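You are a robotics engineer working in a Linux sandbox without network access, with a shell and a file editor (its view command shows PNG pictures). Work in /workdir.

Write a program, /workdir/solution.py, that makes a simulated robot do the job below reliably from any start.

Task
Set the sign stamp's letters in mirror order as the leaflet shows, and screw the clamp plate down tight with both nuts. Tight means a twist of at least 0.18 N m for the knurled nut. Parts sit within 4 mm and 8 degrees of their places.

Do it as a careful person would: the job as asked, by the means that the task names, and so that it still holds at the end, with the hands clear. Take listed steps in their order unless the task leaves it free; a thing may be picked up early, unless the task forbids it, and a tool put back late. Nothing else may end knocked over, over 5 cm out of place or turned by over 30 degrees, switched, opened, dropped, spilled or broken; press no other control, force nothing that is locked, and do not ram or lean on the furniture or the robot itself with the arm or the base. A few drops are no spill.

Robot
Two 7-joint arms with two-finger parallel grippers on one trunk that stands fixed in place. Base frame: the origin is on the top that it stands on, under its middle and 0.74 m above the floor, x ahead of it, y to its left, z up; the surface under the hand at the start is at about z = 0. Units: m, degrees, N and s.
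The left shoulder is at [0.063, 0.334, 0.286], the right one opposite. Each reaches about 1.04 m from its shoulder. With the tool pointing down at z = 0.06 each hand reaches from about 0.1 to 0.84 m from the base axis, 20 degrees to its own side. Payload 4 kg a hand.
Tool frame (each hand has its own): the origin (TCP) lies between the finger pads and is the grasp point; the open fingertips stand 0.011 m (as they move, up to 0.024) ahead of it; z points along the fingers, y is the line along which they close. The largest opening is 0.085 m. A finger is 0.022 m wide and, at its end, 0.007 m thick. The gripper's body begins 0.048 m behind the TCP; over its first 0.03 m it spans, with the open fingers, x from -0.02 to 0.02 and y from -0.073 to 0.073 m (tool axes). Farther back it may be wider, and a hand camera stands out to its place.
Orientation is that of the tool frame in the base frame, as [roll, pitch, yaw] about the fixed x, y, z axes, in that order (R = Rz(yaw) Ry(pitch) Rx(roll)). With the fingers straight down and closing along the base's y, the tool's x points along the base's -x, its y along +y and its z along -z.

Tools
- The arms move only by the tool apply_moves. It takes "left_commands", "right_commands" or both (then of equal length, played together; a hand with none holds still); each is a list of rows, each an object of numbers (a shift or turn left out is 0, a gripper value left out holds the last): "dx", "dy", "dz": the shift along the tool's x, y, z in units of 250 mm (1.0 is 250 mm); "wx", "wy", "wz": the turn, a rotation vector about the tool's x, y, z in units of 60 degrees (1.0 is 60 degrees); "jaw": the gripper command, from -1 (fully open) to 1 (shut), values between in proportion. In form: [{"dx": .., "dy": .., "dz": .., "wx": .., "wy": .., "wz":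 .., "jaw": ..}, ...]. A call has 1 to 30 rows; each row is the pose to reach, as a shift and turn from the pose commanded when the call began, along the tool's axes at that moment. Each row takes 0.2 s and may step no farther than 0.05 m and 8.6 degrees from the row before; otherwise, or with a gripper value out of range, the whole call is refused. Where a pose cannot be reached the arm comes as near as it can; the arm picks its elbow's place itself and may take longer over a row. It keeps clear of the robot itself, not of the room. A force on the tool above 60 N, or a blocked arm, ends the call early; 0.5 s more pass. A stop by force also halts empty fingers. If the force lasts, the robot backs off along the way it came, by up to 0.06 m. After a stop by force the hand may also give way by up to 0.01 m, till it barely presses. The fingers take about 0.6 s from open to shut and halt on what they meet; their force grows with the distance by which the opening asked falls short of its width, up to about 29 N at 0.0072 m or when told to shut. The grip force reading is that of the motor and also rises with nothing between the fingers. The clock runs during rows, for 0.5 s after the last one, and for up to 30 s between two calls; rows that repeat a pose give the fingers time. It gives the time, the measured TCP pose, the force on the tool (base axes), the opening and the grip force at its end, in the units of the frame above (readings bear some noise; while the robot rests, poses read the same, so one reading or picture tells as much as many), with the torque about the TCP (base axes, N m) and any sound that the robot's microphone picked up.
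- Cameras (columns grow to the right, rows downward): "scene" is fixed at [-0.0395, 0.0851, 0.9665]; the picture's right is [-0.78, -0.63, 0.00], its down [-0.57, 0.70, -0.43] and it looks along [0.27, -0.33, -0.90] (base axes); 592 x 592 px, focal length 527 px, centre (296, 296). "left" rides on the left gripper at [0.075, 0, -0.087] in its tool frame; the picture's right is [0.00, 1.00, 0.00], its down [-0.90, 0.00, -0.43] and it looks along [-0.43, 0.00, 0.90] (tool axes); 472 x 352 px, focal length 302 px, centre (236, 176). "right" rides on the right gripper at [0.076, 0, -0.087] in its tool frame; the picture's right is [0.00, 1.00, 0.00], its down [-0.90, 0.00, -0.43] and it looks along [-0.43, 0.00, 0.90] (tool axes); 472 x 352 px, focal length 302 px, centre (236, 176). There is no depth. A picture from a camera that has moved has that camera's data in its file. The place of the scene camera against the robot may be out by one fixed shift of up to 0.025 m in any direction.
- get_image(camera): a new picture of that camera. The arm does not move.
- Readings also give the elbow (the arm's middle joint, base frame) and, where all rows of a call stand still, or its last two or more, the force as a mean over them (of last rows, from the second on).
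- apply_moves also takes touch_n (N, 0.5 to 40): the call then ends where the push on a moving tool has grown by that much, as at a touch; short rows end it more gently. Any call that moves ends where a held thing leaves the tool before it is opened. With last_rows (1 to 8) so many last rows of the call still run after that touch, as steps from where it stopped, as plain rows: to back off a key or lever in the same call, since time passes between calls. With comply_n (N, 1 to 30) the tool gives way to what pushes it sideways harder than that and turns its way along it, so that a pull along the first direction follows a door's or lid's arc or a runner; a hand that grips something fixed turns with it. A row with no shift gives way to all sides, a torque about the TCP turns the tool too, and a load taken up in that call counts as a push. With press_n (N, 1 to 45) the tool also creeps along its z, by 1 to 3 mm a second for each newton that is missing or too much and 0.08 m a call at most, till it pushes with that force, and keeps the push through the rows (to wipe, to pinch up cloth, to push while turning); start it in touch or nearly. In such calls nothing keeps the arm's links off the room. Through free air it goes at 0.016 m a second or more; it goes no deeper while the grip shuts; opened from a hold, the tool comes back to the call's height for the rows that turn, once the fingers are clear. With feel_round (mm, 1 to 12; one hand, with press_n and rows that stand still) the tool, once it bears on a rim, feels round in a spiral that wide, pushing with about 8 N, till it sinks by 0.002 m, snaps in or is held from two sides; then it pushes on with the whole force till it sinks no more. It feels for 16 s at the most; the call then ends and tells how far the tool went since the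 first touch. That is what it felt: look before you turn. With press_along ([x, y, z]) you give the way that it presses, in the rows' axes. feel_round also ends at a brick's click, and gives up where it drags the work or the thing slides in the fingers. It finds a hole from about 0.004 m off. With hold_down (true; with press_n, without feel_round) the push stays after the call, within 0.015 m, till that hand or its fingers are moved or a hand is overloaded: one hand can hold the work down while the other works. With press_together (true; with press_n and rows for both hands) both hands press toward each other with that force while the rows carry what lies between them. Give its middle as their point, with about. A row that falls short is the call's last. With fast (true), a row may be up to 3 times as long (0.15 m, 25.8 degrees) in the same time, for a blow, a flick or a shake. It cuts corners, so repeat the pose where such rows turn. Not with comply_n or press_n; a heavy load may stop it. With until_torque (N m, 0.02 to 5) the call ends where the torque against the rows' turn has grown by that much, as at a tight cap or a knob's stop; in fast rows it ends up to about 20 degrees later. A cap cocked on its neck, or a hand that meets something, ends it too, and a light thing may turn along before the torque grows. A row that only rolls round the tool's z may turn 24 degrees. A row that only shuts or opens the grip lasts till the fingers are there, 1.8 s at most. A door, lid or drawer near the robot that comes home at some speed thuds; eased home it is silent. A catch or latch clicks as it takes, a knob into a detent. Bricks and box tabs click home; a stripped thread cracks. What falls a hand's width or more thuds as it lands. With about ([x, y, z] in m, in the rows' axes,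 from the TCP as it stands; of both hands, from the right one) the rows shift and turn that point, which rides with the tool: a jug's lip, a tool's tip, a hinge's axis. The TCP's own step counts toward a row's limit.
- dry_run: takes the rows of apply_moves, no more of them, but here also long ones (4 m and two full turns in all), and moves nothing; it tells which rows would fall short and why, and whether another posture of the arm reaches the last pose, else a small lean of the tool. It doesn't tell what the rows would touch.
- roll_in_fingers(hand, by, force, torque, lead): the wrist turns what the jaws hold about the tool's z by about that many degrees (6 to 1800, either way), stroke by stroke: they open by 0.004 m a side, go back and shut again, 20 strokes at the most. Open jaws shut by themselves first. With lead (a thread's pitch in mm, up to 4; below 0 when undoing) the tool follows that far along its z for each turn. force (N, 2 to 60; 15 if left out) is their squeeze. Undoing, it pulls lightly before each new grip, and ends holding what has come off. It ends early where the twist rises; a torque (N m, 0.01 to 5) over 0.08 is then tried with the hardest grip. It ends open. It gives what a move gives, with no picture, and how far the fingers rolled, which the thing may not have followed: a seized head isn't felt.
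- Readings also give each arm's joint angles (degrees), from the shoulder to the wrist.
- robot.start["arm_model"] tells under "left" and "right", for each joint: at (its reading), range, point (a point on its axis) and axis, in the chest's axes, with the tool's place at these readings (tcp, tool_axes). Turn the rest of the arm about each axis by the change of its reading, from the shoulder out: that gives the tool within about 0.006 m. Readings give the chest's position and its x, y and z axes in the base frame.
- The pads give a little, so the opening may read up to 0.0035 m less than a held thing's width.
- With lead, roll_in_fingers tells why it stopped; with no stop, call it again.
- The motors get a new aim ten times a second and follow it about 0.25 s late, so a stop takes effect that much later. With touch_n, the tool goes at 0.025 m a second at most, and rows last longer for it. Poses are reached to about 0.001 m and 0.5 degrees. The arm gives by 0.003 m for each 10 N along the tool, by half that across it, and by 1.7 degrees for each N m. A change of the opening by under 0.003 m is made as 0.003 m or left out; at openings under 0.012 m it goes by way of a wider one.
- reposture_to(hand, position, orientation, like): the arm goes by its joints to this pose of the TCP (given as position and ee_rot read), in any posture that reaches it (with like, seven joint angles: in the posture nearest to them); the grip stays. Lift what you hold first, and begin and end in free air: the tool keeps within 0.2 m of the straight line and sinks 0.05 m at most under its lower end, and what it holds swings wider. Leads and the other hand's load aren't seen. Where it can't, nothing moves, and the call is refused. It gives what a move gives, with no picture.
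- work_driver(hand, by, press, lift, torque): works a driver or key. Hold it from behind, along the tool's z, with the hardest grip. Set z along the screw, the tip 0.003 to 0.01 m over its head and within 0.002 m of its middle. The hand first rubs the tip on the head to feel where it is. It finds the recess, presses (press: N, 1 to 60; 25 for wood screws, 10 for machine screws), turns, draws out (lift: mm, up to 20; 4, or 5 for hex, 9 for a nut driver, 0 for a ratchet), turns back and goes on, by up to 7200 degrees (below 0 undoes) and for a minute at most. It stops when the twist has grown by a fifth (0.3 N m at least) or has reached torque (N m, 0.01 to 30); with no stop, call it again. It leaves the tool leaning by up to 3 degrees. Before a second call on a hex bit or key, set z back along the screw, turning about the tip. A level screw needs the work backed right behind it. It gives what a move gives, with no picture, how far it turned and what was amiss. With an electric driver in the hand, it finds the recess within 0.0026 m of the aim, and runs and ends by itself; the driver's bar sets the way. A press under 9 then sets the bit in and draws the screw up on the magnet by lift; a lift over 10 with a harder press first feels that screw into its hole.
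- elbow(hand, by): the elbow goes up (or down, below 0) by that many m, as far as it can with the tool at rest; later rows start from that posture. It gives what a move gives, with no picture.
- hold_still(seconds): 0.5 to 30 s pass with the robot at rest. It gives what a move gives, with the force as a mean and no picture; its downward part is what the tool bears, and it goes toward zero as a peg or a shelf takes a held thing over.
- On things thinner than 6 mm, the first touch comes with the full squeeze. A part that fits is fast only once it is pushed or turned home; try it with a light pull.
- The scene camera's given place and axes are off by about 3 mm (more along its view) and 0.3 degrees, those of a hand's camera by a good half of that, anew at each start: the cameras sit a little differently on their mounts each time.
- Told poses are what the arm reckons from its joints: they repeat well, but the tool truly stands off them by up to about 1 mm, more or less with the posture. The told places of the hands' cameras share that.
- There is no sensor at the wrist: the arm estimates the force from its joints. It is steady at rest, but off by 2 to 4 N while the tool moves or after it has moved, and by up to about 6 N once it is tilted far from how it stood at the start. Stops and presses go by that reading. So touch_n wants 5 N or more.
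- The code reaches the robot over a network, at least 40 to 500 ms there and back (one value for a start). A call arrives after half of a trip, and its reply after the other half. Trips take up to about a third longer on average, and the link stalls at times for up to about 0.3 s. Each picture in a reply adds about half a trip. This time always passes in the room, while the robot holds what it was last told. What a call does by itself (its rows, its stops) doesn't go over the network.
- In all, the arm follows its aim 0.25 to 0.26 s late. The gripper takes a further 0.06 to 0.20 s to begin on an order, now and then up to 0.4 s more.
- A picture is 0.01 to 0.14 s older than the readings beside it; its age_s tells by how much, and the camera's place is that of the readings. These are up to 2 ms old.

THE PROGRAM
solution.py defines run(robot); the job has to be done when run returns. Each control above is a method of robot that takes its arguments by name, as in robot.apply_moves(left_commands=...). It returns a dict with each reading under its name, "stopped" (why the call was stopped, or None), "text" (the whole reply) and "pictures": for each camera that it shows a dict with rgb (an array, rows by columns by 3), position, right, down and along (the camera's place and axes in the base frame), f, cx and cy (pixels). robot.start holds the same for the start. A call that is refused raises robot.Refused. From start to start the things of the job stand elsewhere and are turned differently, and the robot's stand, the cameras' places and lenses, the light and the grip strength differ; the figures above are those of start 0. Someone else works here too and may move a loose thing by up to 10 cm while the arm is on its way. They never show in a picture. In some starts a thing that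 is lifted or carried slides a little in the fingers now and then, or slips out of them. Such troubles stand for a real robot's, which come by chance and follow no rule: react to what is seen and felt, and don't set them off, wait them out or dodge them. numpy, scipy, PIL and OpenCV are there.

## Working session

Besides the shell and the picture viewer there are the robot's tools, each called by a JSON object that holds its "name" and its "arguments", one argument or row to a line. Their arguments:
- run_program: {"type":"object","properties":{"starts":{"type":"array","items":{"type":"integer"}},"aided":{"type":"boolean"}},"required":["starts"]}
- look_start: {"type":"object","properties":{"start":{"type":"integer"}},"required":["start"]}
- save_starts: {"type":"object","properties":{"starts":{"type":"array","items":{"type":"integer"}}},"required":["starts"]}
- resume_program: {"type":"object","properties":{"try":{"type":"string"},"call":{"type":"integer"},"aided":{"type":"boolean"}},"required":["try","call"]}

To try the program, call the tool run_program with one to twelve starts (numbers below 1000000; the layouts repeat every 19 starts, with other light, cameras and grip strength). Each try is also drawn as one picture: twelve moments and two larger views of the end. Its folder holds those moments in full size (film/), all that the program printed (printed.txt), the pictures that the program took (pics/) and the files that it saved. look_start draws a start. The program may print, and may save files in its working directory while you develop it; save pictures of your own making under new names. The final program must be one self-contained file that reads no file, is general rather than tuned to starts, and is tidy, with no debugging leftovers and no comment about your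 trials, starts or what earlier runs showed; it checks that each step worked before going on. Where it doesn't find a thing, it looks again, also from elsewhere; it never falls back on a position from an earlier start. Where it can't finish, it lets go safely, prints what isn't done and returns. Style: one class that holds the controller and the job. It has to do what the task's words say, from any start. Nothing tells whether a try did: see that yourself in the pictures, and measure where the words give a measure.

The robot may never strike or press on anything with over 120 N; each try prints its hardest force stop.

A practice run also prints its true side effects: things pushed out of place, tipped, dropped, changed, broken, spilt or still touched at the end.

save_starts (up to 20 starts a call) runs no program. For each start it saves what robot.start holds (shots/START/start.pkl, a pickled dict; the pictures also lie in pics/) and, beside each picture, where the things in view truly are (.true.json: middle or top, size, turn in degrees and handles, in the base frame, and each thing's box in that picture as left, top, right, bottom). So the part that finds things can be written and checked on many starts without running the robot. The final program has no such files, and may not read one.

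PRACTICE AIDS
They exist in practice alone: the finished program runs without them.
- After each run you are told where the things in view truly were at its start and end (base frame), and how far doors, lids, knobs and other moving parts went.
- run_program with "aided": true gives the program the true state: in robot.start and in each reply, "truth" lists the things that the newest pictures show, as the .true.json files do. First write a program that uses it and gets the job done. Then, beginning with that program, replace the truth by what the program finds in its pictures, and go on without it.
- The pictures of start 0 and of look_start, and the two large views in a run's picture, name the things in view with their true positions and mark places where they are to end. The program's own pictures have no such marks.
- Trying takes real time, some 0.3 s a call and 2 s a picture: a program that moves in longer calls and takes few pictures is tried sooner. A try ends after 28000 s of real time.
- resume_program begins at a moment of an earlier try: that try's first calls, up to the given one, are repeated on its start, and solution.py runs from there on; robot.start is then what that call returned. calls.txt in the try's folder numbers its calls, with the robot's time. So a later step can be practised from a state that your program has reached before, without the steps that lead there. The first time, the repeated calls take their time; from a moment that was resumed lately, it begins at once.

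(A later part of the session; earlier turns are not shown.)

```bash
cd /workdir && cat src/20_plan.py src/30_look.py
```

```text
    # ---------------------------------------------------------------- reach and clearance

    @staticmethod
    def joints_for(hand, pose):
        """The joint angles that give a tool pose with the elbow straight up."""
        mirror = np.diag([1, SIDE[hand], 1, 1])
        pose = mirror @ pose @ mirror
        x, y, z = pose[:3, 3] - WRIST_TO_TCP * pose[:3, 2] - SHOULDER["left"]
        bend = np.arccos(np.clip((x * x + y * y + z * z - UPPER_ARM ** 2 - FOREARM ** 2) / (2 * UPPER_ARM * FOREARM), -1, 1))
        pitch = np.arctan2(np.hypot(x, y), z) - np.arctan2(FOREARM * np.sin(bend), UPPER_ARM + FOREARM * np.cos(bend))
        swing, pitch, bend = np.degrees([np.arctan2(y, x), pitch, bend])
        wrist = turn("y", -pitch - bend) @ turn("z", -swing) @ pose @ turn("z", 180)
        twist = (np.degrees(np.arctan2(wrist[1, 2], wrist[0, 2])) + 90) % 180 - 90
        wrist = turn("z", -twist) @ wrist
        nod, roll = np.degrees([np.arctan2(wrist[0, 2], wrist[2, 2]), np.arctan2(wrist[1, 0], wrist[1, 1])])
        return np.array([-swing, pitch, 0, bend, twist, nod, roll])

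    @staticmethod
    def to_polar(hand, pose):
        """A tool pose as the wrist's bearing and distance from the arm's base, the height, the roll and two leans."""
        x, y, _ = pose[:3, 3] - WRIST_TO_TCP * pose[:3, 2] - SHOULDER[hand]
        bearing = np.degrees(np.arctan2(y, x))
        local = turn("z", -bearing) @ pose @ DOWN
        axis = np.cross([0, 0, 1], local[:3, 2])
        lean = axis / max(norm(axis), 1e-9) * lean_of(local)
        roll = yaw_of(from_vector(np.r_[0, 0, 0, -lean]) @ local)
        return np.array([bearing, np.hypot(x, y), pose[2, 3], roll, lean[0], lean[1]])

    @staticmethod
    def from_polar(hand, polar):
        bearing, radius, height, roll = np.moveaxis(np.atleast_2d(polar)[:, :4], 1, 0)
        lean = np.tile(np.eye(4), (len(roll), 1, 1))
        lean[:, :3, :3] = Rotation.from_rotvec(np.radians(np.c_[np.atleast_2d(polar)[:, 4:], 0 * roll])).as_matrix()
        swing = turn("z", bearing)
        poses = swing @ lean @ turn("z", roll) @ DOWN
        poses[:, :3, 3] = SHOULDER[hand] + radius[:, None] * swing[:, :3, 0] + WRIST_TO_TCP * poses[:, :3, 2]
        poses[:, 2, 3] = height
        return poses

    @staticmethod
    def in_reach(hand, poses):
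        distance = norm(poses[:, :3, 3] - WRIST_TO_TCP * poses[:, :3, 2] - SHOULDER[hand], axis=1)
        return bool(np.all((distance > WRIST_REACH[0]) & (distance < WRIST_REACH[1])))

    def attainable(self, hand, poses):
        """Whether the arm's joints allow a short straight move through these poses."""
        if not self.in_reach(hand, poses):
            return False
        joints = self.joints_for(hand, poses[-1])
        return abs(joints[0]) < 150 and abs(joints[5]) < 112 and abs(self.to_polar(hand, poses[-1])[3]) < ROLL_RANGE

    @staticmethod
    def fingertip(opening):
        """How far the fingertips stand ahead of the TCP."""
        return 0.011 + np.sqrt(0.057 ** 2 - (min(opening, FULL_OPENING) / 2 - 0.0046) ** 2) - 0.043

    def lowest_finger(self, pose, opening):
        """The height of the fingers' lowest corner at a tool pose."""
        return carry(pose, np.c_[oblong(0.022, opening + 0.014), np.full(4, self.fingertip(opening))])[:, 2].min()

    def hand_balls(self, opening):
        """Balls (x, y, z, radius) in the tool frame that together cover the hand."""
        tip, inner = self.fingertip(opening), opening / 2
        balls = [(0, 0, -0.066, 0.024), (0, 0, -0.1, 0.04), (0, 0, -0.13, 0.042), (0.05, 0, -0.115, 0.018), (0.079, 0, -0.1, 0.023)]
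        balls += [(0, 0, z, 0.048) for z in (-0.17, -0.21, -0.25, -0.29)]
        balls += [(0.056, y, -0.17, 0.027) for y in (-0.026, 0, 0.026)]
        for side in (-1, 1):
            balls += [(x, side * (inner + 0.0035), tip - 0.004, 0.004) for x in (-0.007, 0, 0.007)]
            balls += [(x, side * (inner + 0.005), tip - z, 0.006) for x in (-0.005, 0.005) for z in (0.013, 0.024)]
            balls += [(x, side * (inner + 0.009), tip - 0.037, 0.01) for x in (-0.005, 0.005)]
            balls += [(x, side * (inner + 0.018), tip - 0.055, 0.014) for x in (-0.006, 0.006)]
            balls += [(0, side * (0.4 * inner + 0.04), -0.062, 0.016), (0, side * 0.052, -0.088, 0.016)]
        return np.array(balls)

    @staticmethod
    def load_balls(kind, grip):
        if kind == "stamp":
            balls = [(x, y, 0.005, 0.006) for x in (-0.005, 0.005) for y in (-0.01, 0.01)] + [(0, 0, z, 0.013) for z in (0.015, 0.026)]
        elif kind == "nut":
            balls = [(0.008 * np.cos(a), 0.008 * np.sin(a), 0.005, 0.005) for a in np.arange(6) * np.pi / 3]
        else:
            balls = [(x, y, 0.008, 0.008) for x in np.linspace(-0.108, 0.108, 12) for y in (-0.033, -0.011, 0.011, 0.033)]
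        balls = np.array(balls)
        return np.c_[carry(grip, balls[:, :3]), balls[:, 3]]

    def pose_of(self, thing):
        if thing.state == "held":
            return self.tool(thing.hand) @ thing.grip
        return self.bed.pose @ thing.slot.place if thing.state == "set" else thing.pose

    def solids(self, things):
        return [(self.pose_of(thing) @ pose, half) for thing in things for pose, half in SOLIDS[thing.kind]]

    def opaque(self, things):
        return [(self.pose_of(thing) @ pose, half) for thing in things for pose, half in OPAQUE[thing.kind]]

    def rods(self, hand, moving):
        """The mast, both arm bases and the other arm, as rods with round ends; for a later move, only a parked arm counts."""
        rods = list(MAST_RODS)
        for shoulder in SHOULDER.values():
            rods += [(shoulder * [1, 1, 0], shoulder, 0.054), (shoulder - [0, 0, 0.02], shoulder, 0.08)]
        other = self.other(hand)
        if moving or other in self.parked:
            pose, elbow = self.tool(other), self.state[other + "_elbow"]
            wrist = pose[:3, 3] - WRIST_TO_TCP * pose[:3, 2]
            rods += [(SHOULDER[other], elbow, 0.065), (elbow, wrist, 0.065), (wrist, pose[:3, 3] - 0.06 * pose[:3, 2], 0.095)]
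        return rods

    @staticmethod
    def other(hand):
        return "left" if hand == "right" else "right"

    def gaps(self, hand, poses, balls, ignore=(), moving=False):
        """For each tool pose, the least gap between the balls and everything known to stand about.

        The small balls, of fingertips and loads, may come down to the table. Unrecognised clutter is known only by
        a generous hull, so a slight overlap with it still counts as a small gap.
        """
        points, radii = carry(np.asarray(poses), balls[:, :3]), balls[:, 3]
        low, high = points.min(axis=(0, 1)) - 0.09, points.max(axis=(0, 1)) + 0.09
        gap = np.minimum(points[..., 2] - radii + 0.012 * (radii < 0.0135), 0.04)
        about = [thing for thing in self.things if thing.state not in ("held", "gone") and not any(thing is one for one in ignore)]
        for pose, half in self.solids(about) + [MAST_BOX]:
            if norm(np.clip(pose[:3, 3], low, high) - pose[:3, 3]) < norm(half):
                beyond = abs((points - pose[:3, 3]) @ pose[:3, :3]) - half
                gap = np.minimum(gap, norm(np.maximum(beyond, 0), axis=-1) + np.minimum(beyond.max(axis=-1), 0) - radii)
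        for start, end, radius in self.rods(hand, moving):
            offset, axis = points - start, np.subtract(end, start)
            along = np.clip(offset @ axis / (axis @ axis), 0, 1)
            gap = np.minimum(gap, norm(offset - along[..., None] * axis, axis=-1) - radius - radii)
        if self.clutter is not None:
            cells = np.moveaxis((points - MAP_CORNER) / MAP_CELL - 0.5, -1, 0)
            free = ndimage.map_coordinates(self.clutter, cells, order=1, mode="nearest") - radii
            gap = np.minimum(gap, np.maximum(free, 0.003 + 0.06 * free))
        return gap.min(axis=1)

    # ---------------------------------------------------------------- travel

    def sweep(self, hand, stops):
        """Poses, one a row, that swing about the arm's base through stops in polar form."""
        poses = []
        for start, end in zip(stops, stops[1:]):
            probe = self.from_polar(hand, np.linspace(start, end, 9))
            steps = to_vector(inv(probe[:-1]) @ probe[1:])
            count = int(8 * max(norm(steps[:, :3], axis=1).max() / 0.044, norm(steps[:, 3:], axis=1).max() / 8.0)) + 1
            poses.extend(self.from_polar(hand, np.linspace(start, end, count + 1)[1:]))
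        return np.array(poses)

    def routes(self, hand, goal, opening):
        """Ways to the goal that keep the hand and its load clear, the shorter and safer first."""
        here, load = self.tool(hand), self.held[hand]
        start, end = self.to_polar(hand, here), self.to_polar(hand, goal)
        wound = -SIDE[hand] * self.state[hand + "_joint angles"][6]
        if abs(start[3]) > 140 and abs(wound) > 60 and start[3] * wound < 0:
            start[3] += 360 * np.sign(wound)
        balls = np.vstack([self.hand_balls(width) for width in {self.opening(hand), opening or self.opening(hand)}]
                          + ([self.load_balls(load.kind, load.grip)] if load else []))
        ends = self.gaps(hand, [here, goal], balls, moving=True) - 0.002
        detours = [[start, end]]
        for size in np.linspace(0.15, 1, 90):
            vias = np.array([start, end]) + np.sort(self.random.uniform(-0.6, 0.6, 2)).clip(0)[::-1, None] * np.array([end - start, start - end])
            vias += size * self.random.uniform(-1, 1, (2, 6)) * [18, 0.14, 0, 50, 0, 0]
            vias[:, 2] += size * self.random.uniform(0, 0.25)
            vias[:, 3] = vias[:, 3].clip(-ROLL_RANGE, ROLL_RANGE)
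            vias[:, 4:] *= self.random.uniform(1 - size, 1)
            detours.append([start, *vias, end])
        tight = []
        for stops in detours:
            poses = self.sweep(hand, stops)
            if self.in_reach(hand, poses[len(poses) // 8:]):
                probes = np.concatenate([poses, (poses + np.concatenate([[here], poses[:-1]])) / 2])
                gaps = self.gaps(hand, probes, balls, moving=True)
                wanted = [gap + 0.1 * norm(probes[:, :3, 3] - pose[:3, 3], axis=1) for gap, pose in zip(ends, (here, goal))]
                lack = (np.min(wanted, axis=0).clip(max=0.011) - gaps).max()
                if lack <= 0:
                    yield poses
                elif gaps.min() > min(0.001, *ends):
                    tight.append((lack, poses))
        yield from (poses for _, poses in sorted(tight, key=lambda way: way[0]))

    def cramped(self, hand):
        """Whether a straying elbow might meet the wall behind the leaflet."""
        return self.leaflet is None or WALL_BEHIND - carry(inv(self.leaflet.pose), [SHOULDER[hand]])[0, 1] < UPPER_ARM + 0.03

    def travel(self, hand, goal, opening=None, onward=None):
        """Takes the hand through free air to the goal, provided that it could go straight on from there to onward."""
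        if self.other(hand) not in self.parked:
            self.park(self.other(hand))
        return self.fly(hand, goal, opening, onward)

    def fly(self, hand, goal, opening=None, onward=None):
        wound = onward is not None and abs(self.state[hand + "_joint angles"][2]) > 80
        poses = None if wound else self.route(hand, goal, opening, onward)
        if poses is None:
            load = self.held[hand]
            self.unwind(hand)
            if load and not self.holds(hand):
                return False
            poses = self.route(hand, goal, opening, onward)
        return poses is not None and self.follow(hand, poses, opening)

    def route(self, hand, goal, opening=None, onward=None):
        """A clear way to the goal that the arm can follow, if there is one."""
        self.raise_elbow(hand, 0.06 if self.cramped(hand) else 0.2)
        for poses in itertools.islice(self.routes(hand, goal, opening), 2):
            if self.can_follow(hand, poses if onward is None else [*poses, onward]):
                return poses
        return None

    def follow(self, hand, poses, opening=None):
        """Runs along a route leg by leg, and puts the elbow up again between the legs."""
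        allowed, leg = (0.06, 7) if self.cramped(hand) else (0.2, 29)
        for first in range(0, len(poses), leg):
            if self.play(hand, [*poses[first:first + leg], poses[first:first + leg][-1]], opening):
                return False
            self.raise_elbow(hand, allowed)
        return True

    def high_poses(self, hand, bearings, radii):
        """The few roomiest of these poses in the high air, the earlier named first."""
        roll, balls = np.clip(self.to_polar(hand, self.tool(hand))[3], -100, 100), self.hand_balls(FULL_OPENING)
        poses = [self.from_polar(hand, [bearing, radius, CRUISE, spin, 0, 0])[0]
                 for bearing in bearings for radius in radii for spin in (roll, 0, 100, -100)]
        return sorted(poses, key=lambda pose: -min(self.gaps(hand, [pose], balls)[0], 0.02))[:6]

    def unwind(self, hand):
        """Takes the hand to where the upper arm stands upright; there the shoulder can turn back without moving the rest."""
        bearing = self.to_polar(hand, self.tool(hand))[0]
        for pose in self.high_poses(hand, bearing + np.array([0, 25, -25, 50, -50]), [UPRIGHT]):
            poses = self.route(hand, pose)
            if poses is not None:
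                if self.follow(hand, poses):
                    self.raise_elbow(hand, 0.02)
                    self.reposture(hand, pose)
                return

    def park(self, hand):
        """Stands a hand high on its own side, out of the other's way."""
        for pose in self.high_poses(hand, SIDE[hand] * np.array([45, 70, 100, 15, -15]), [UPRIGHT, 0.17]):
            if self.fly(hand, pose):
                break
        self.parked.add(hand)

    # ---------------------------------------------------------------- pictures

    def look(self, camera):
        self.latest = self.view_of(camera, self.robot.get_image(camera=camera)["pictures"][camera])
        return self.latest

    def view_of(self, camera, picture):
        """A picture with its camera's data and its pixels sorted by colour, judged against the green of the table."""
        told = shift(*picture["position"])
        told[:3, :3] = Rotation.from_matrix(np.transpose([picture["right"], picture["down"], picture["along"]])).as_matrix()
        rgb = np.asarray(picture["rgb"], np.float32)
        red, green, blue = np.moveaxis(np.log(cv2.GaussianBlur(rgb, (0, 0), 0.8) + 4), -1, 0)
        warm, cool = red - green, blue - green
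        lit = (green > 4.2) & (np.maximum(red, green) < 5.45)
        self.learn_tint(camera, warm[lit], cool[lit])
        tint = self.table_tint.get(camera, (0, -0.03, -0.18))
        warm, cool = warm - tint[1], cool - tint[2]
        table = (warm > -0.07) & (warm + 0.4 * abs(cool) < 0.085) & (cool < 0.07) & (green > 3.3)
        light = green - (np.percentile(green[table], 70) if table.mean() > 0.03 else 4.95)
        grey = (cool > 0.045) & (warm < 0.22) & (warm > -0.03)
        r, g, b = np.moveaxis(rgb * np.exp([-tint[1], 0, -tint[2]]).astype(np.float32), -1, 0)
        view = SimpleNamespace(
            number=next(self.numbers), camera=camera, told=told, focal=picture["f"], centre=np.array([picture["cx"], picture["cy"]]), size=rgb.shape[1::-1],
            table=table, bright=grey & (light > -0.38), dark=grey & (light < -0.25),
            paper=(warm > 0.1) & (warm < 0.25) & (cool > -0.09) & (cool < 0.08) & (light > -0.45),
            wood=(warm > 0.13) & (warm < 0.42) & (cool < -0.07) & (cool > -0.48),
            brass=(warm > -0.05) & (warm < 0.75) & (cool < -0.12 - 1.35 * np.clip(warm, 0.05, 0.35)),
            glare=(light > 0.28) & (green > 5.3),
            redness=np.clip((r - 1.3 * g - 0.5 * np.maximum(0.7 * g - b, 0)) / (r + 12), 0, 0.5),
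            signal=np.dstack([(r + g + b) / 3, 1.6 * (r - g), 0.9 * (g - b)]), fingers=[])
        if camera in SIDE:
            view.tool, opening = self.tool(camera), self.opening(camera)
            tip = self.fingertip(opening)
            for side in (-1, 1):
                near = side * opening / 2
                parts = [box((-0.012, 0.012), (near - side * 0.0005, near + side * 0.011), (tip - 0.04, tip + 0.001)),
                         box((-0.016, 0.016), (near + side * 0.003, near + side * 0.024), (tip - 0.06, tip - 0.032)),
                         box((-0.021, 0.021), (near * 0.5 + side * 0.004, side * 0.075), (-0.1, tip - 0.05))]
                view.fingers += [(view.tool @ pose, half) for pose, half in parts]
        return view

    def learn_tint(self, camera, warm, cool):
        """Takes the greenest common colour of a camera's pictures as that of the table."""
        counts = ndimage.uniform_filter(np.histogram2d(warm, cool, 45, [(-0.3, 0.15), (-0.45, 0.0)])[0], 3) * 9
        peaks = np.argwhere((counts == ndimage.maximum_filter(counts, 7)) & (counts > 3000))
        if len(peaks):
            i, j = peaks[0]
            near = (abs(warm + 0.295 - 0.01 * i) < 0.03) & (abs(cool + 0.445 - 0.01 * j) < 0.04)
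            found, known = (near.sum(), np.median(warm[near]), np.median(cool[near])), self.table_tint.get(camera)
            if known is None or found[1] < known[1] - 0.05 or (found[0] > known[0] and found[1] < known[1] + 0.05):
                self.table_tint[camera] = found

    def eye(self, view):
        return view.told @ self.mount.get(view.camera, np.eye(4))

    def project(self, view, points, eye=None):
        eye = self.eye(view) if eye is None else eye
        local = (np.asarray(points) - eye[:3, 3]) @ eye[:3, :3]
        return view.centre + view.focal * local[..., :2] / np.maximum(local[..., 2:], 1e-4)

    def on_level(self, view, pixel, height):
        """Where the ray through a pixel meets a level plane."""
        eye = self.eye(view)
        ray = eye[:3, :3] @ np.r_[(np.asarray(pixel) - view.centre) / view.focal, 1]
        return eye[:3, 3] + ray * (height - eye[2, 3]) / min(ray[2], -1e-3)

    def pixel_size(self, view, point):
        return norm(self.eye(view)[:3, 3] - point) / view.focal

    @staticmethod
    def sample(layer, pixels, smooth=cv2.INTER_LINEAR):
        """The values of a picture layer at rows and columns of pixel places; zero outside it."""
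        places = np.clip(pixels - 0.5, -9, 9999).astype(np.float32)
        return cv2.remap(layer.astype(np.float32, copy=False), places[..., 0], places[..., 1], smooth)

    def in_sight(self, view, points, boxes=(), border=3):
        """Which points lie inside the picture and behind neither the fingers nor these boxes."""
        pixels, eye = self.project(view, points), self.eye(view)[:3, 3]
        seen = np.all((pixels > border) & (pixels < np.subtract(view.size, border)), axis=-1)
        for pose, half in (*view.fingers, *boxes):
            start, ray = (points - pose[:3, 3]) @ pose[:3, :3], (eye - points) @ pose[:3, :3] + 1e-9
            near, far = (1e-4 - half - start) / ray, (half - 1e-4 - start) / ray
            seen &= np.minimum(near, far).max(axis=-1).clip(min=0) >= np.maximum(near, far).min(axis=-1).clip(max=1)
        return seen

    # ---------------------------------------------------------------- fitting a part's edges

    @staticmethod
    def prism(corners, bottom, top, spacing, role="solid"):
        """Points on the edges of an upright prism, whose corners run with the solid on their left.

        A row holds the point, the edge's direction, the normals of the two faces that meet there, the offset to the
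        edge across the wall, and a role: 1 for a pocket, whose rim shows only above a wall in sight, 2 for a glyph.
        """
        corners, up, mark = np.array(corners, float), np.array([0, 0, 1.0]), {"pocket": 1, "glyph": 2}.get(role, 0)
        sides = np.c_[np.roll(corners, -1, axis=0) - corners, np.zeros(len(corners))]
        along = sides / norm(sides, axis=1, keepdims=True)
        outward, rows = np.cross(along, up), []
        for k, corner in enumerate(corners):
            count = max(int(norm(sides[k]) / spacing), 1)
            for point in np.r_[corner, 0] + sides[k] * (np.arange(count)[:, None] + 0.5) / count:
                rows.append(np.r_[point + top * up, along[k], outward[k], up, (bottom - top) * up, mark])
                if role != "rim":
                    rows.append(np.r_[point + bottom * up, along[k], outward[k], -up, (top - bottom) * up, mark])
            if role == "solid" and len(corners) == 4:
                for height in np.arange(bottom + spacing, top - spacing / 2, spacing):
                    rows.append(np.r_[corner, height, up, outward[k], outward[k - 1], 0, 0, 0, mark])
        return np.array(rows)

    def outline(self, kind, glyph=None):
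        """The edge points of a kind of part, in its own frame."""
        if (kind, glyph) not in self.outlines:
            if kind == "stamp":
                foot = self.prism(oblong(STAMP_WIDTH, FOOT_DEPTH), 0, FOOT_TOP, 0.002)
                parts = [foot[(foot[:, 2] < FOOT_TOP) | (abs(foot[:, 1]) > STAMP_DEPTH / 2)]]
                body = self.prism(oblong(STAMP_WIDTH, STAMP_DEPTH), FOOT_TOP, STAMP_BODY, 0.002)
                parts += [body[body[:, 2] > FOOT_TOP]]
                parts += [self.prism(ring, STAMP_BODY, STAMP_TOP, 0.0015, "glyph") for ring in self.glyph_rings(glyph)]
            elif kind == "nut":
                parts = [self.prism(circle(NUT_RADIUS - 0.0003, 36), 0, NUT_THICK, 1),
                         self.prism(circle(NUT_BORE, 24)[::-1], 0, NUT_THICK, 1, "rim")]
            elif kind == "bed":
                parts = [self.prism(oblong(BED_LENGTH, BED_WIDTH), 0, BED_TOP, 0.004)]
                parts += [self.prism(oblong(POCKET_LENGTH, POCKET_WIDTH, y)[::-1], POCKET_FLOOR, BED_TOP, 0.004, "pocket") for y, _ in ROWS]
            else:
                parts = [self.prism(oblong(PLATE_LENGTH, PLATE_WIDTH), 0, PLATE_THICK, 0.004)]
                parts += [self.prism(oblong(WINDOW_LENGTH, WINDOW_WIDTH, y)[::-1], 0, PLATE_THICK, 0.004, "window") for y, _ in ROWS]
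            self.outlines[kind, glyph] = np.vstack(parts)
        return self.outlines[kind, glyph]

    @staticmethod
    def glyph_rings(glyph):
        return [np.array(ring.split(), float).reshape(-1, 2) * 1e-4 for ring in GLYPHS.get(glyph, ())]

    def model(self, thing):
        """A part's edge points and the boxes that may hide them, in its own frame; the bed counts with what is set on it."""
        edges, boxes = self.outline(thing.kind, thing.glyph), OPAQUE["stamp"] if thing.kind == "stamp" else []
        for part in self.known(state=("set",)) if thing is self.bed else ():
            boxes = boxes + [(part.slot.place @ pose, half) for pose, half in OPAQUE[part.kind]]
            more = self.outline(part.kind, part.glyph)
            more = more if part.kind == "plate" else more[more[:, 15] == 2][::3]
            edges = np.vstack([edges, more + np.r_[part.slot.place[:3, 3], np.zeros(13)]])
        return edges, boxes

    def match_edges(self, view, edges, pose, reach, boxes):
        """For the edge points in sight: the points, the pixels where the picture shows them, the directions across, and how clearly."""
        ray = carry(inv(pose), [self.eye(view)[:3, 3]]) - edges[:, :3]
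        wall, face = (ray * edges[:, 6:9]).sum(axis=1) > 0, (ray * edges[:, 9:12]).sum(axis=1) > 0
        points, role = carry(pose, edges[:, :3]), edges[:, 15]
        pixels = self.project(view, points)
        along = self.project(view, points + 1e-4 * edges[:, 3:6] @ pose[:3, :3].T) - pixels
        along /= norm(along, axis=1, keepdims=True) + 1e-12
        across = along[:, ::-1] * [-1, 1]
        width = abs(((self.project(view, points + edges[:, 12:15] @ pose[:3, :3].T) - pixels) * across).sum(axis=1))
        plain = ~(wall & (width < 2.5) & (edges[:, 14] != 0))
        keep = np.select([role == 2, role == 1], [wall != face, wall & plain], (wall | face) & plain) & self.in_sight(view, points, boxes)
        pixels, along, across, role = pixels[keep], along[keep], across[keep], role[keep]
        if not keep.any():
            return edges[keep, :3], pixels, across, np.zeros(0)
        steps = np.arange(-reach - 1, reach + 1.01, 0.5)
        places = pixels[:, None] + steps[:, None] * across[:, None]
        profile = sum(self.sample(view.signal, places + k * along[:, None], cv2.INTER_CUBIC) for k in (-0.8, 0, 0.8)) / 3
        slope = profile[:, 2:] - profile[:, :-2]
        slope = np.where(role[:, None] == 2, norm(slope[..., :2], axis=2), norm(slope, axis=2))
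        peaks = (slope[:, 1:-1] >= slope[:, :-2]) & (slope[:, 1:-1] > slope[:, 2:])
        merit = peaks * slope[:, 1:-1] * np.exp(-0.7 * (steps[2:-2] / reach) ** 2)
        best, each = merit.argmax(axis=1) + 1, np.arange(len(pixels))
        before, top, after = slope[each, best - 1], slope[each, best], slope[each, best + 1]
        offset = steps[best + 1] + np.clip(0.25 * (before - after) / np.minimum(before - 2 * top + after, -1e-6), -0.5, 0.5)
        clarity = np.clip((top / (3 + 0.04 * profile[each, best + 1, 0]) - 0.6), 0, 1) * (merit.max(axis=1) > 0)
        return edges[keep, :3], pixels + offset[:, None] * across, across, clarity

    def fit(self, views, thing, guess, spread, reaches=(5, 3, 2, 1.5), others=(), calibrate=False, about=None):
        """Moves a part from a guessed pose, by about spread in each of its six freedoms, till its edges lie on those in the views.

        The freedoms are those of the part's own frame, or of about. With calibrate, the camera's mount is fitted too.
        Gives the pose, the share of edge points that found an edge, and their number.
        """
        (edges, own_boxes), camera = self.model(thing), views[0].camera
        scale = np.r_[np.maximum(spread, 1e-7), [0.003, 0.003, 0.005, 0.3, 0.3, 0.3] * calibrate]
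        mount, guessed = self.mount[camera], np.zeros(len(scale))
        about = guess if about is None else about
        seat = inv(about) @ guess

        def posed(values):
            return about @ from_vector(values[:6] * scale[:6]) @ seat

        def errors(values, matches):
            pose, change = posed(values), from_vector(values[6:] * scale[6:]) if calibrate else None
            return np.concatenate([
                ((self.project(view, carry(pose, points), view.told @ mount @ change if calibrate else None) - pixels) * across).sum(axis=1)
                for view, (points, pixels, across, _) in zip(views, matches)])

        for reach in reaches:
            pose = posed(guessed)
            boxes = [*others, *[(pose @ part, half) for part, half in own_boxes]]
            matches = [self.match_edges(view, edges, pose, reach, boxes) for view in views]
            clarity = np.concatenate([match[3] for match in matches])
            if len(clarity) < 12:
                return guess, 0.0, len(clarity)
            for tolerance in (0.6 * reach, 0.4 * reach, 0.3 * reach):
                error = errors(guessed, matches)
                slopes = np.array([errors(guessed + step, matches) - error for step in 1e-3 * np.eye(len(scale))]) / 1e-3
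                weighted = slopes * clarity / (1 + (error / tolerance) ** 2) ** 2
                guessed -= np.linalg.solve(weighted @ slopes.T + np.eye(len(scale)), weighted @ error + guessed)
            if calibrate:
                self.mount[camera] = mount @ from_vector(guessed[6:] * scale[6:])
        return posed(guessed), float(np.mean(clarity * (abs(errors(guessed, matches)) < 1))), len(clarity)
```

```bash
cd /workdir && cat src/35_find.py src/37_track.py
```

```text
    # ---------------------------------------------------------------- finding things

    @staticmethod
    def grid(middle, count, step):
        """A level square of points about a middle, with x along the columns and y along the rows."""
        offsets = (np.arange(count) - (count - 1) / 2) * step
        return np.stack(np.broadcast_arrays(offsets[None], offsets[:, None], 0.0), axis=-1) + middle

    def blobs(self, view, mask, height, least, most):
        """The patches of a mask, clear of known things, whose area at that height lies in a range: each one's middle and pixels."""
        _, labels, stats, middles = cv2.connectedComponentsWithStats(mask.astype(np.uint8))
        eye, hidden = self.eye(view), self.solids(self.known(state=("held", "set", "fixed")))
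        for k in np.flatnonzero(stats[1:, 4] > 12) + 1:
            point = self.on_level(view, middles[k] + 0.5, height)
            depth = (point - eye[:3, 3]) @ eye[:3, 2]
            area = stats[k, 4] * depth ** 3 / (view.focal ** 2 * (eye[2, 3] - height))
            if least < area < most and depth < 0.6 and self.in_sight(view, self.grid(point, 2, 0.013), hidden).all():
                yield point, labels == k

    def share(self, view, mask, points, hidden=()):
        """The share of the points in sight that a mask covers; zero if most are out of sight."""
        seen = self.in_sight(view, points, hidden)
        return self.sample(mask, self.project(view, points[seen])[None]).mean() if seen.mean() > 0.4 else 0.0

    def table_round(self, view, pose, radius):
        return self.share(view, view.table, carry(pose, np.c_[circle(radius, 40), np.full(40, radius - 0.018)]))

    def glyph_bank(self):
        """Each glyph at each turn: its name and turn, where its stamp stands from its middle of area, and a small picture."""
        if self.bank is None:
            names, offsets, pictures = [], [], []
            for glyph, yaw in itertools.product(GLYPHS, range(0, 360, 5)):
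                rings = [ring @ turn("z", yaw)[:2, :2].T for ring in self.glyph_rings(glyph)]
                fine = cv2.fillPoly(np.zeros((256, 256), np.uint8), [np.int32(ring / PATCH_STEP * 8 + 128) for ring in rings], 255)
                middle = np.argwhere(fine).mean(axis=0)[::-1]
                fine = cv2.getRectSubPix(fine, (256, 256), tuple(middle.tolist()))
                picture = cv2.GaussianBlur(cv2.resize(fine, (32, 32), interpolation=cv2.INTER_AREA).astype(float), (0, 0), 0.8)
                names.append((glyph, yaw))
                offsets.append((127.5 - middle) * PATCH_STEP / 8)
                pictures.append(unit(picture.ravel() - picture.mean()))
            self.bank = names, np.array(offsets), np.array(pictures)
        return self.bank

    def likeness(self, view, glyph, pose):
        """How well the red in a picture agrees with a raised glyph on a stamp at this pose, from -1 to 1."""
        pixels = self.project(view, carry(pose, [[0, 0, STAMP_TOP]]))[0]
        half = int(0.0135 / self.pixel_size(view, pose[:3, 3] + STAMP_TOP * pose[:3, 2])) + 1
        corner = np.round(pixels) - half

        def drawn(rings, height):
            rings = [self.project(view, carry(pose, np.c_[ring, np.full(len(ring), height)])) for ring in rings]
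            return cv2.fillPoly(np.zeros((8 * half, 8 * half), np.uint8), [np.int32((ring - corner) * 64 - 8) for ring in rings], 1, shift=4)

        fine = np.max([drawn(self.glyph_rings(glyph), height) for height in np.linspace(STAMP_BODY, STAMP_TOP, 4)], axis=0)
        face = drawn([oblong(STAMP_WIDTH + 0.001, STAMP_DEPTH + 0.001)], STAMP_TOP - 0.001)[2::4, 2::4] > 0
        wanted = cv2.GaussianBlur(cv2.resize(fine.astype(float), (2 * half, 2 * half), interpolation=cv2.INTER_AREA), (0, 0), 0.7)[face]
        seen = self.sample(view.redness, self.grid(np.r_[corner + half, 0], 2 * half, 1)[..., :2])[face]
        return float(unit(wanted - wanted.mean()) @ unit(seen - seen.mean()))

    def stamps_in(self, view):
        """The stamps that stand on the table in a picture."""
        names, offsets, pictures = self.glyph_bank()
        for point, pixels in self.blobs(view, view.redness > 0.13, STAMP_TOP - 0.001, 3e-5, 3.6e-4):
            redness = view.redness * cv2.dilate(pixels.astype(np.uint8), np.ones((5, 5)))
            for _ in range(2):
                points = self.grid(point, 32, PATCH_STEP)
                patch = self.sample(redness, self.project(view, points))
                point = np.average(points.reshape(-1, 3), axis=0, weights=patch.ravel() + 1e-9)
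            scores = pictures @ unit(patch.ravel() - patch.mean())
            rounds = scores.reshape(len(GLYPHS), -1)
            peaks = np.flatnonzero((rounds == ndimage.maximum_filter1d(rounds, 9, mode="wrap")) & (rounds > max(0.72, scores.max() - 0.07)))
            peaks = [k for k in peaks[np.argsort(-scores[peaks])] if names[k][0] not in SAME_UPSIDE_DOWN or names[k][1] < 180]
            readings = []
            for k in peaks[:5]:
                stamp = self.sighting(view, "stamp", flat(*point[:2] + offsets[k], names[k][1]), level(0.001, 4), (2.5, 1.5), names[k][0])
                readings.append((self.likeness(view, stamp.glyph, stamp.pose), stamp))
            like, stamp = max(readings, key=lambda reading: reading[0] + 0.2 * reading[1].support, default=(0, None))
            if like > 0.8 and stamp.support > 0.65 and self.table_round(view, stamp.pose, 0.034) > 0.25:
                yield stamp

    def nuts_in(self, view):
        """The nuts that lie on the table in a picture."""
        brass = ndimage.binary_fill_holes(cv2.morphologyEx(np.uint8(view.brass | view.glare), cv2.MORPH_CLOSE, np.ones((3, 3))))
        for point, pixels in self.blobs(view, brass, 0.7 * NUT_THICK, 2.5e-4, 1.1e-3):
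            reach = 0.003 / self.pixel_size(view, point)
            nut = self.sighting(view, "nut", shift(*point[:2]), level(0.003, 0), (reach, reach / 2 + 1, 1.5))
            if nut.support > 0.6 and self.table_round(view, nut.pose, 0.024) > 0.4 and (view.redness[pixels] > 0.35).mean() < 0.1:
                yield nut

    def sighting(self, view, kind, guess, spread, reaches, glyph=None, others=()):
        """A thing as a picture shows it near a guessed pose."""
        thing = SimpleNamespace(kind=kind, glyph=glyph, state="loose", blur=self.pixel_size(view, guess[:3, 3]), seen_in=view.number)
        thing.pose, thing.support, thing.evidence = self.fit([view], thing, guess, spread, reaches, others)
        return thing

    def cover(self, view, boxes, window=None):
        """The pixels that boxes cover, in a picture or in a window (left, top, size) on it."""
        corner, size = (window[:2], (window[2],) * 2) if window else ((0, 0), view.size[::-1])
        mask = np.zeros(size, np.uint8)
        for corners in corners_of(boxes):
            pixels = np.clip(self.project(view, corners) - corner - 0.5, -2000, 2000)
            cv2.fillConvexPoly(mask, cv2.convexHull(np.int32(pixels * 8)), 1, shift=3)
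        return mask

    @staticmethod
    def middle(kind, pose):
        return pose[:3, 3] + MIDDLE[kind] * pose[:3, 2]

    @staticmethod
    def settled(kind, pose, floor=0.0):
        """The pose shifted up or down till the part rests on a floor."""
        boxes = OPAQUE[kind] + [GLYPH_BOX] if kind == "stamp" else SOLIDS[kind]
        return shift(z=floor - corners_of([(pose @ part, half) for part, half in boxes])[..., 2].min()) @ pose

    def floors(self, view, pixel):
        """The heights of the tops that a thing seen at this pixel may rest on."""
        heights, least = {0.0}, 0.0
        for pose, half in self.solids(self.known("plate") + self.known(state=("set", "fixed"))):
            top = round(pose[2, 3] + half[2] - 0.001, 3)
            outside = max(abs(carry(inv(pose), [self.on_level(view, pixel, top + 0.01)])[0, :2]) - half[:2])
            if top < 0.06 and half[0] > 0.005 and outside < 0.008:
                heights.add(top)
                least = max(least, top * (outside < -0.012))
        return [height for height in heights if height >= least]

    def votes_for(self, view, kind, known):
        """Maps that speak for and against a kind of part and its glyph; they are silent on the fingers and on known things."""
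        red = view.redness > 0.13
        own = view.wood | red if kind == "stamp" else ndimage.binary_closing(view.brass, np.ones((5, 5)))
        unsure = ~own & (view.paper if kind == "stamp" else view.glare)
        known = [thing for thing in known if thing.kind not in ("bed", "plate", "leaflet")]
        free = cv2.dilate(self.cover(view, view.fingers + self.solids(known)), np.ones((3, 3))) == 0
        return np.float32([2.0 * own - 1 + unsure, 3.0 * red - 0.7]) * free

    def best_shift(self, view, votes, kind, pose, reach):
        """Shifts a part's shape over the votes by up to reach pixels; gives the best sum, the shape's area and the shift."""
        middle = self.middle(kind, pose)
        half = int(0.036 / self.pixel_size(view, middle))
        left, top = np.int32(self.project(view, middle)) - half
        window = (left, top, 2 * half)
        shapes = [self.cover(view, [(pose @ part, size) for part, size in OPAQUE[kind]], window)]
        if kind == "stamp":
            facing = pose[:3, 2] @ (self.eye(view)[:3, 3] - middle) > STAMP_BODY - MIDDLE[kind]
            shapes.append(self.cover(view, [(pose @ GLYPH_BOX[0], GLYPH_BOX[1])], window) & (1 if facing else 1 - shapes[0]))
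        pixels = self.grid(np.array([left + half, top + half, 0]), 2 * (half + reach), 1)[..., :2]
        sums = sum(cv2.matchTemplate(self.sample(layer, pixels), np.float32(shape), cv2.TM_CCORR) for layer, shape in zip(votes, shapes))
        _, best, _, place = cv2.minMaxLoc(sums)
        return best, max(shapes[0].sum(), 1), np.subtract(place, reach)

    def rough_poses(self, view, votes, kind, pixel):
        """The dozen ways of lying that suit a patch of a picture best."""
        guesses = []
        for floor, (lie, period) in itertools.product(self.floors(view, pixel), LIES[kind]):
            lying = self.settled(kind, lie, floor)
            height = self.middle(kind, lying)[2]
            for yaw in range(0, period, 12):
                pose = turn("z", yaw) @ lying
                point = self.on_level(view, pixel, height)
                pose = shift(*point - self.middle(kind, pose)) @ pose
                score, _, step = self.best_shift(view, votes, kind, pose, int(0.012 / self.pixel_size(view, point)))
                guesses.append((score, shift(*self.on_level(view, pixel + step, height) - point) @ pose))
        return [pose for _, pose in sorted(guesses, key=lambda guess: -guess[0])[:12]]

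    def read_stray(self, kind, guess, sights, free):
        """A part fitted to sights (a view, its votes and the patch's area); it rests level unless it is free to lean."""
        thing, views = SimpleNamespace(kind=kind, glyph=None, state="stray", blur=SHARP, sights=sights), [sight[0] for sight in sights]
        middle, thing.seen_in = self.middle(kind, guess), views[0].number
        size = self.pixel_size(views[0], middle)
        spread = [0.002, 0.002, 0.003, 12, 12, 6] if free else level(0.002, 6)
        thing.pose, thing.support, thing.evidence = self.fit(views, thing, guess, spread, (0.003 / size + 1, 0.002 / size + 1, 2, 1.5), about=shift(*middle))
        sums = [(*self.best_shift(view, votes, kind, thing.pose, 1)[:2], area) for view, votes, area in sights]
        thing.filled = np.mean([score / max(covered, area) for score, covered, area in sums])
        thing.merit = thing.support + 1.5 * thing.filled - 0.06 * free - 0.15 * (thing.pose[2, 2] < -0.8)
        return thing

    def crossing(self, first, point, second, other):
        """The point on one camera's ray through a point that is nearest to another's ray; the point itself if the rays hardly differ."""
        eyes = self.eye(first)[:3, 3], self.eye(second)[:3, 3]
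        rays = np.array([unit(point - eyes[0]), -unit(other - eyes[1])])
        return eyes[0] + rays[0] * np.linalg.lstsq(rays.T, eyes[1] - eyes[0], rcond=None)[0][0] if rays[0] @ rays[1] > -0.975 else point

    def strays_in(self, view, kind, known, earlier):
        """Stamps or nuts that lie anyhow, as after a fall. One that was seen earlier is fitted to those pictures too."""
        votes, backdrop = self.votes_for(view, kind, known), self.solids([self.leaflet] if self.leaflet else [])
        _, _, stats, middles = cv2.connectedComponentsWithStats(np.uint8(ndimage.binary_opening(votes[0] > 0.5, np.ones((3, 3)))))
        for area, pixel in zip(stats[1:, 4], middles[1:] + 0.5):
            point = self.on_level(view, pixel, 0.02)
            size = self.pixel_size(view, point)
            if not (1.5e-4 < area * size ** 2 < 4e-3 and size < 0.0014 and self.in_sight(view, point[None], backdrop, 0.014 / size)[0]):
                continue
            sight, guesses = (view, votes, area), self.rough_poses(view, votes, kind, pixel)
            thing = max((self.read_stray(kind, pose, [sight], free) for pose in guesses for free in (False, True)), key=lambda thing: thing.merit)
            for old in earlier:
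                there = self.middle(kind, old.pose)
                if old.kind == kind and norm(self.project(view, there) - pixel) * size < 0.022:
                    starts = [thing.pose, *guesses, shift(*self.middle(kind, thing.pose) - there) @ old.pose]
                    starts = [shift(*self.crossing(view, self.middle(kind, pose), old.sights[0][0], there) - self.middle(kind, pose)) @ pose for pose in starts]
                    both = max((self.read_stray(kind, pose, [sight, *old.sights[:2]], True) for pose in (*starts, old.pose)), key=lambda thing: thing.merit)
                    thing = both if both.support > max(0.62, thing.support - 0.25) else thing
            if thing.support > 0.7 - 0.08 * (len(thing.sights) > 1) and thing.filled > 0.35:
                yield thing

    def best_place(self, view, kind):
        """Where a large part's pattern suits a picture best, and how well, from 0 to 1."""
        height, colours, oblongs = PATTERNS[kind]
        points = self.grid((0.3, 0, height), 330, 0.004)
        votes = sum(weight * getattr(view, colour) for colour, weight in colours.items()) - 1.0 * view.table
        votes = self.sample(votes, self.project(view, points))
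        best = (0.0, np.eye(4))
        for yaw in range(-180, 180 if kind == "leaflet" else 0, 4):
            x, y, _ = np.moveaxis(abs(self.grid((0, 0, 0), 121, 0.004) @ turn("z", yaw)[:3, :3] - np.array(oblongs)[:, None, None, 3:] * [0, 1, 0]), -1, 0)
            kernel = sum(weight * (x[k] < length / 2) * (y[k] < width / 2) for k, (weight, length, width, _) in enumerate(oblongs))
            inside, around = (cv2.filter2D(votes, -1, np.float32(part / part.sum()), borderType=cv2.BORDER_CONSTANT) for part in (kernel > 0, kernel < 0))
            scores = np.sqrt(inside.clip(min=0) * (-around).clip(min=0))
            if kind == "leaflet":
                scores *= points @ turn("z", yaw)[:3, 1] > 0.25  # it faces the robot
            if scores.max() > best[0]:
                best = (float(scores.max()), flat(*points[np.unravel_index(scores.argmax(), scores.shape)][:2], yaw))
        return best

    def slab_in(self, view, kind):
        """The bed or the plate, if a picture shows enough of it; its y axis points away from the robot."""
        score, pose = self.best_place(view, kind)
        if score < 0.3:
            return None
        reach, pixel = 0.006 / self.pixel_size(view, pose[:3, 3]), self.project(view, np.r_[pose[:2, 3], PATTERNS[kind][0]])
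        reaches, lies = (reach, reach * 0.6, 3, 2, 2), [(PLATE_ON_REST * (kind == "plate"), 0, 0)]
        if kind == "plate" and self.wary:
            lies += [(0, 0, 0), *itertools.product((0.015, 0.04), (-15, 0.1, 15), (-8, 0.1, 8))]
        slabs = []
        for height, roll, pitch in lies:
            middle = self.on_level(view, pixel, height + PLATE_THICK) if kind == "plate" else pose[:3, 3]
            guess = flat(*middle[:2], yaw_of(pose), height) @ turn("x", roll) @ turn("y", pitch)
            slabs.append(self.sighting(view, kind, guess, [0.005, 0.005, 0.01, 6, 4, 3] if roll else level(0.005, 3), reaches))
            slabs[-1].support -= 0.06 * bool(roll)
        slab = max(slabs, key=lambda slab: slab.support)
        ends = carry(slab.pose, [(x, y, 0.01) for x in (-0.06, 0.06, -0.115, 0.115) for y in (-0.02, 0.02)])
        return slab if slab.support > 0.55 and self.in_sight(view, ends).sum() >= 6 else None

    # ---------------------------------------------------------------- keeping track of the table

    def known(self, kind=None, state=("loose",), glyph=None):
        return [thing for thing in self.things if thing.state in state and kind in (None, thing.kind) and glyph in (None, thing.glyph)]

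    def missing(self, kind):
        """How many parts of a kind are unaccounted for, or known only as strays."""
        needed = collections.Counter(slot.glyph for slot in self.slots if slot.kind == kind)
        return sum((needed - collections.Counter(thing.glyph for thing in self.known(kind, ("loose", "held", "set")))).values())

    def forget(self, thing):
        """Strikes off a thing that is not as it should be, so that it is sought again."""
        self.spill, self.wary = self.pose_of(thing), True
        self.unchecked |= bool(self.known(state=("set",))) and apart(self.spill, self.bed.pose) < 0.2
        thing.state = "gone"
        if thing is self.plate:
            self.plate = None

    def chart(self, view, margin=2):
        """Marks as free the air through which a picture shows the bare table, and measures the distances to all the rest."""
        bare = cv2.erode(view.table.astype(np.uint8), np.ones((2 * margin + 1,) * 2))
        self.seen_free |= self.sample(bare, self.project(view, MAP_POINTS).reshape(-1, MAP_SHAPE[2], 2)).reshape(MAP_SHAPE) > 0.5
        floor = MAP_POINTS[:, :, 0]
        for pose, half in self.solids([thing for thing in self.known(state=("loose", "fixed")) if thing is not self.leaflet]) + [MAST_BOX]:
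            self.explained |= np.all(abs((floor - pose[:3, 3] * [1, 1, 0]) @ pose[:3, :3]) < half + 0.018, axis=-1)
        for x, y, _ in (*SHOULDER.values(), (0, 0, 0)):
            self.explained |= norm(floor[..., :2] - (x, y), axis=-1) < 0.1
        if self.leaflet:
            x, y, _ = np.moveaxis(carry(inv(self.leaflet.pose), floor), -1, 0)
            slope = (abs(x) < LEAFLET_WIDTH / 2 + 0.02) & (y > -0.03) & (y < WALL_BEHIND)
        else:
            slope = False
        table = ndimage.binary_opening(self.seen_free[..., 0], np.ones((3, 3)))
        corners = np.vstack([np.argwhere(table), (np.array(self.roomy) - MAP_CORNER[:2]) / MAP_CELL])
        over_table = cv2.fillConvexPoly(np.zeros(MAP_SHAPE[:2], np.uint8), cv2.convexHull(np.int32(corners[:, ::-1])), 1) > 0
        lowest = np.where(self.seen_free.any(axis=2), self.seen_free.argmax(axis=2), MAP_SHAPE[2])
        lowest[over_table] = lowest[over_table].clip(max=round(TALLEST / MAP_CELL))
        lowest[self.explained | slope] = 0
        taken = np.arange(MAP_SHAPE[2]) < lowest[..., None]
        self.clutter = np.where(taken, 0.5 - ndimage.distance_transform_edt(taken), ndimage.distance_transform_edt(~taken) - 0.5) * MAP_CELL

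    def note_leaflet(self, view):
        if self.leaflet is None or (self.leaflet.support < 0.85 and not self.calibrated):
            score, pose = self.best_place(view, "leaflet")
            if score > (self.leaflet.support if self.leaflet else 0.5):
                self.leaflet = self.replace(self.leaflet, SimpleNamespace(kind="leaflet", glyph=None, state="fixed", pose=pose, support=score))

    def replace(self, old, new):
        if old is not None:
            old.state = "gone"
        if new is not None:
            self.things.append(new)
        return new

    def note_slabs(self, view):
        """Looks for the bed and the plate if their places aren't known."""
        if self.bed is None:
            self.bed = self.replace(None, self.slab_in(view, "bed"))
            if self.bed:
                self.bed.state = "fixed"
        if self.plate is None:
            self.plate = self.replace(None, self.slab_in(view, "plate"))
            if self.plate and not self.known("rest", ("fixed",)):
                self.things.append(SimpleNamespace(kind="rest", glyph=None, state="fixed", pose=self.plate.pose @ shift(z=-PLATE_ON_REST)))

    def note_loose(self, view):
        """Brings the loose things up to date: new ones are added, missing ones struck off, and sharper sightings replace older ones."""
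        found = [*self.stamps_in(view), *self.nuts_in(view)]
        for pose, half in self.solids([slab for slab in (self.bed, self.plate) if slab and slab.state != "held"]):
            found = [new for new in found if max(abs((inv(pose) @ new.pose)[:2, 3]) - half[:2]) > 0.004]
        for thing in self.known():
            twins = [new for new in found if new.kind == thing.kind and apart(new.pose, thing.pose) < 0.016]
            found = [new for new in found if not any(new is twin for twin in twins)]
            inside = np.vstack([carry(pose, np.c_[circle(0.4, 6), np.zeros(6)] * half) for pose, half in self.solids([thing])])
            near = self.pixel_size(view, thing.pose[:3, 3]) < SHARP and self.in_sight(view, inside).mean() > 0.5
            if twins:
                if twins[0].blur < max(thing.blur, SHARP) or apart(twins[0].pose, thing.pose) > 0.008:
                    vars(thing).update(vars(twins[0]))
            elif thing.kind != "plate" and self.share(view, view.table, inside) > 0.7:
                thing.state = "gone"
            elif near:
                again = self.sighting(view, thing.kind, thing.pose, [0.004, 0.004, 0, 0, 0, 3], (9, 6, 4, 2, 1.5), thing.glyph)
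                if again.support > 0.65 and again.evidence > 30:
                    vars(thing).update(vars(again))
        self.things += found

    def note_strays(self, view, kind):
        """Seeks the stamps or nuts that are unaccounted for among things that lie anyhow."""
        earlier, others = self.known(kind, ("stray",)), self.known(state=("loose", "held", "set", "fixed"))
        found = list(self.strays_in(view, kind, others, earlier)) if self.missing(kind) else []
        for old in earlier:
            middle = self.middle(kind, old.pose)
            twins = [new for new in found if norm(self.middle(kind, new.pose) - middle) < 0.02]
            if twins:
                found = [new for new in found if new is not twins[0]]
                vars(old).update(vars(twins[0]))
            elif (not self.missing(kind) or self.share(view, view.table, self.grid(middle, 3, 0.004).reshape(-1, 3)) > 0.7
                  or any(norm(self.middle(kind, thing.pose) - middle) < 0.012 for thing in self.known(kind))):
                old.state = "gone"
        self.things += found

    def observe(self, hand):
        view = self.look(hand)
        self.note_leaflet(view)
        self.note_slabs(view)
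        self.note_loose(view)
        for kind in LIES if self.wary else ():
            self.note_strays(view, kind)
        self.chart(view)
        return view

    def lookouts(self, hand, scatter):
        """Poses, in clear air, from which a hand overlooks its side of the table; scatter moves them about."""
        balls = self.hand_balls(FULL_OPENING)
        for bearing, radius in LOOKOUTS:
            bearing, roll = np.array([bearing, 0]) + scatter * self.random.uniform(-1, 1, 2) * [20, 100]
            for shrink, height in itertools.product((1, 0.8, 0.6, 0.4), (0.27 - 0.05 * scatter, CRUISE)):
                pose = self.from_polar(hand, [SIDE[hand] * bearing, max(radius * shrink, 0.1), height, roll, 0, 0])[0]
                pose = pose @ shift(z=-WRIST_TO_TCP) @ turn("y", 12) @ shift(z=WRIST_TO_TCP)
                if self.attainable(hand, pose[None]) and self.gaps(hand, [pose], balls)[0] > 0.015:
                    yield pose
                    break

    def survey(self, enough=lambda: False, scatter=0):
        """Looks over the table with each empty hand, till it has seen enough."""
        for hand in sorted(SIDE, key=lambda hand: hand in self.parked):
            for pose in self.lookouts(hand, scatter) if self.held[hand] is None else ():
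                if enough():
                    return
                if self.travel(hand, pose, FULL_OPENING):
                    self.observe(hand)

    def search(self, wanted, name):
        """Gives what wanted() finds among the known things, after looking for it from more and more places if need be."""
        for scatter in (0, 1, 1):
            if not wanted():
                self.survey(wanted, scatter)
                self.wary |= bool(self.calibrated) and not wanted()
        if not wanted():
            raise RuntimeError(f"{name} cannot be found")
        return wanted()

    def overlook(self, place, hands=()):
        """Takes a hand over a place at three rolls, and then the next hand; yields the hand at each stop."""
        balls = self.hand_balls(FULL_OPENING)
        far = {hand: max(norm(place[:2, 3] - SHOULDER[hand][:2]), 0.55) + 0.1 * (hand in self.parked) for hand in self.calibrated}
        for hand in hands or sorted(far, key=far.get):
            polar = self.to_polar(hand, shift(*place[:2, 3], 0.17) @ DOWN)
            polar[1], first = np.clip(polar[1], 0.25, 0.66), 1 if self.to_polar(hand, self.tool(hand))[3] > 0 else -1
            for roll in (110, 0, -110):
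                for polar[3] in first * (roll + np.array([0, 25, -25, 50, -50])):
                    pose = self.from_polar(hand, polar)
                    if self.gaps(hand, pose, balls)[0] > 0.011 and self.travel(hand, pose[0], FULL_OPENING):
                        self.raise_elbow(hand, 0.03)
                        yield hand
                        break

    def look_round(self):
        """Looks down on the place where a thing went missing, till all parts are accounted for."""
        stops, self.spill = self.overlook(self.spill), None
        for _ in range(3):
            if self.plate and all(self.missing(kind) <= len(self.known(kind, ("stray",))) for kind in LIES):
                return
            for hand in itertools.islice(stops, 1):
                self.observe(hand)

    def calibrate(self, hand):
        """Measures how a hand's camera sits on its mount, from pictures of the bed at several rolls."""
        views = [self.observe(hand) for _ in self.overlook(self.search(lambda: self.bed, "the type bed").pose, [hand])]
        if len(views) > 1:
            mount, reaches = self.mount[hand], (8, 6, 4, 3, 2, 2, 1.5, 1.5)
            pose, support, _ = self.fit(views, self.bed, self.bed.pose, level(0.005, 3), reaches, calibrate=True)
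            if support > 0.6:
                self.bed.pose = pose
                self.calibrated.add(hand)
                return
            self.mount[hand] = mount
            self.bed = self.replace(self.bed, None)

    def get_ready(self):
        """Gets to know the table, and the mounts of both cameras."""
        for hand in SIDE:
            self.roomy += list(carry(self.tool(hand), self.hand_balls(FULL_OPENING)[:, :3])[:, :2])
        for camera, picture in self.robot.start["pictures"].items():
            view = self.view_of(camera, picture)
            if camera in SIDE:
                self.note_leaflet(view)
            self.chart(view, 2 if camera in SIDE else 14)
        for hand in SIDE:
            self.lift(hand, max(CRUISE - self.tool(hand)[2, 3], 0))
        self.survey()
        for hand in ("right", "left") * 3:
            if hand not in self.calibrated:
                self.calibrate(hand)
        if not self.calibrated:
            raise RuntimeError("the type bed cannot be measured")
```

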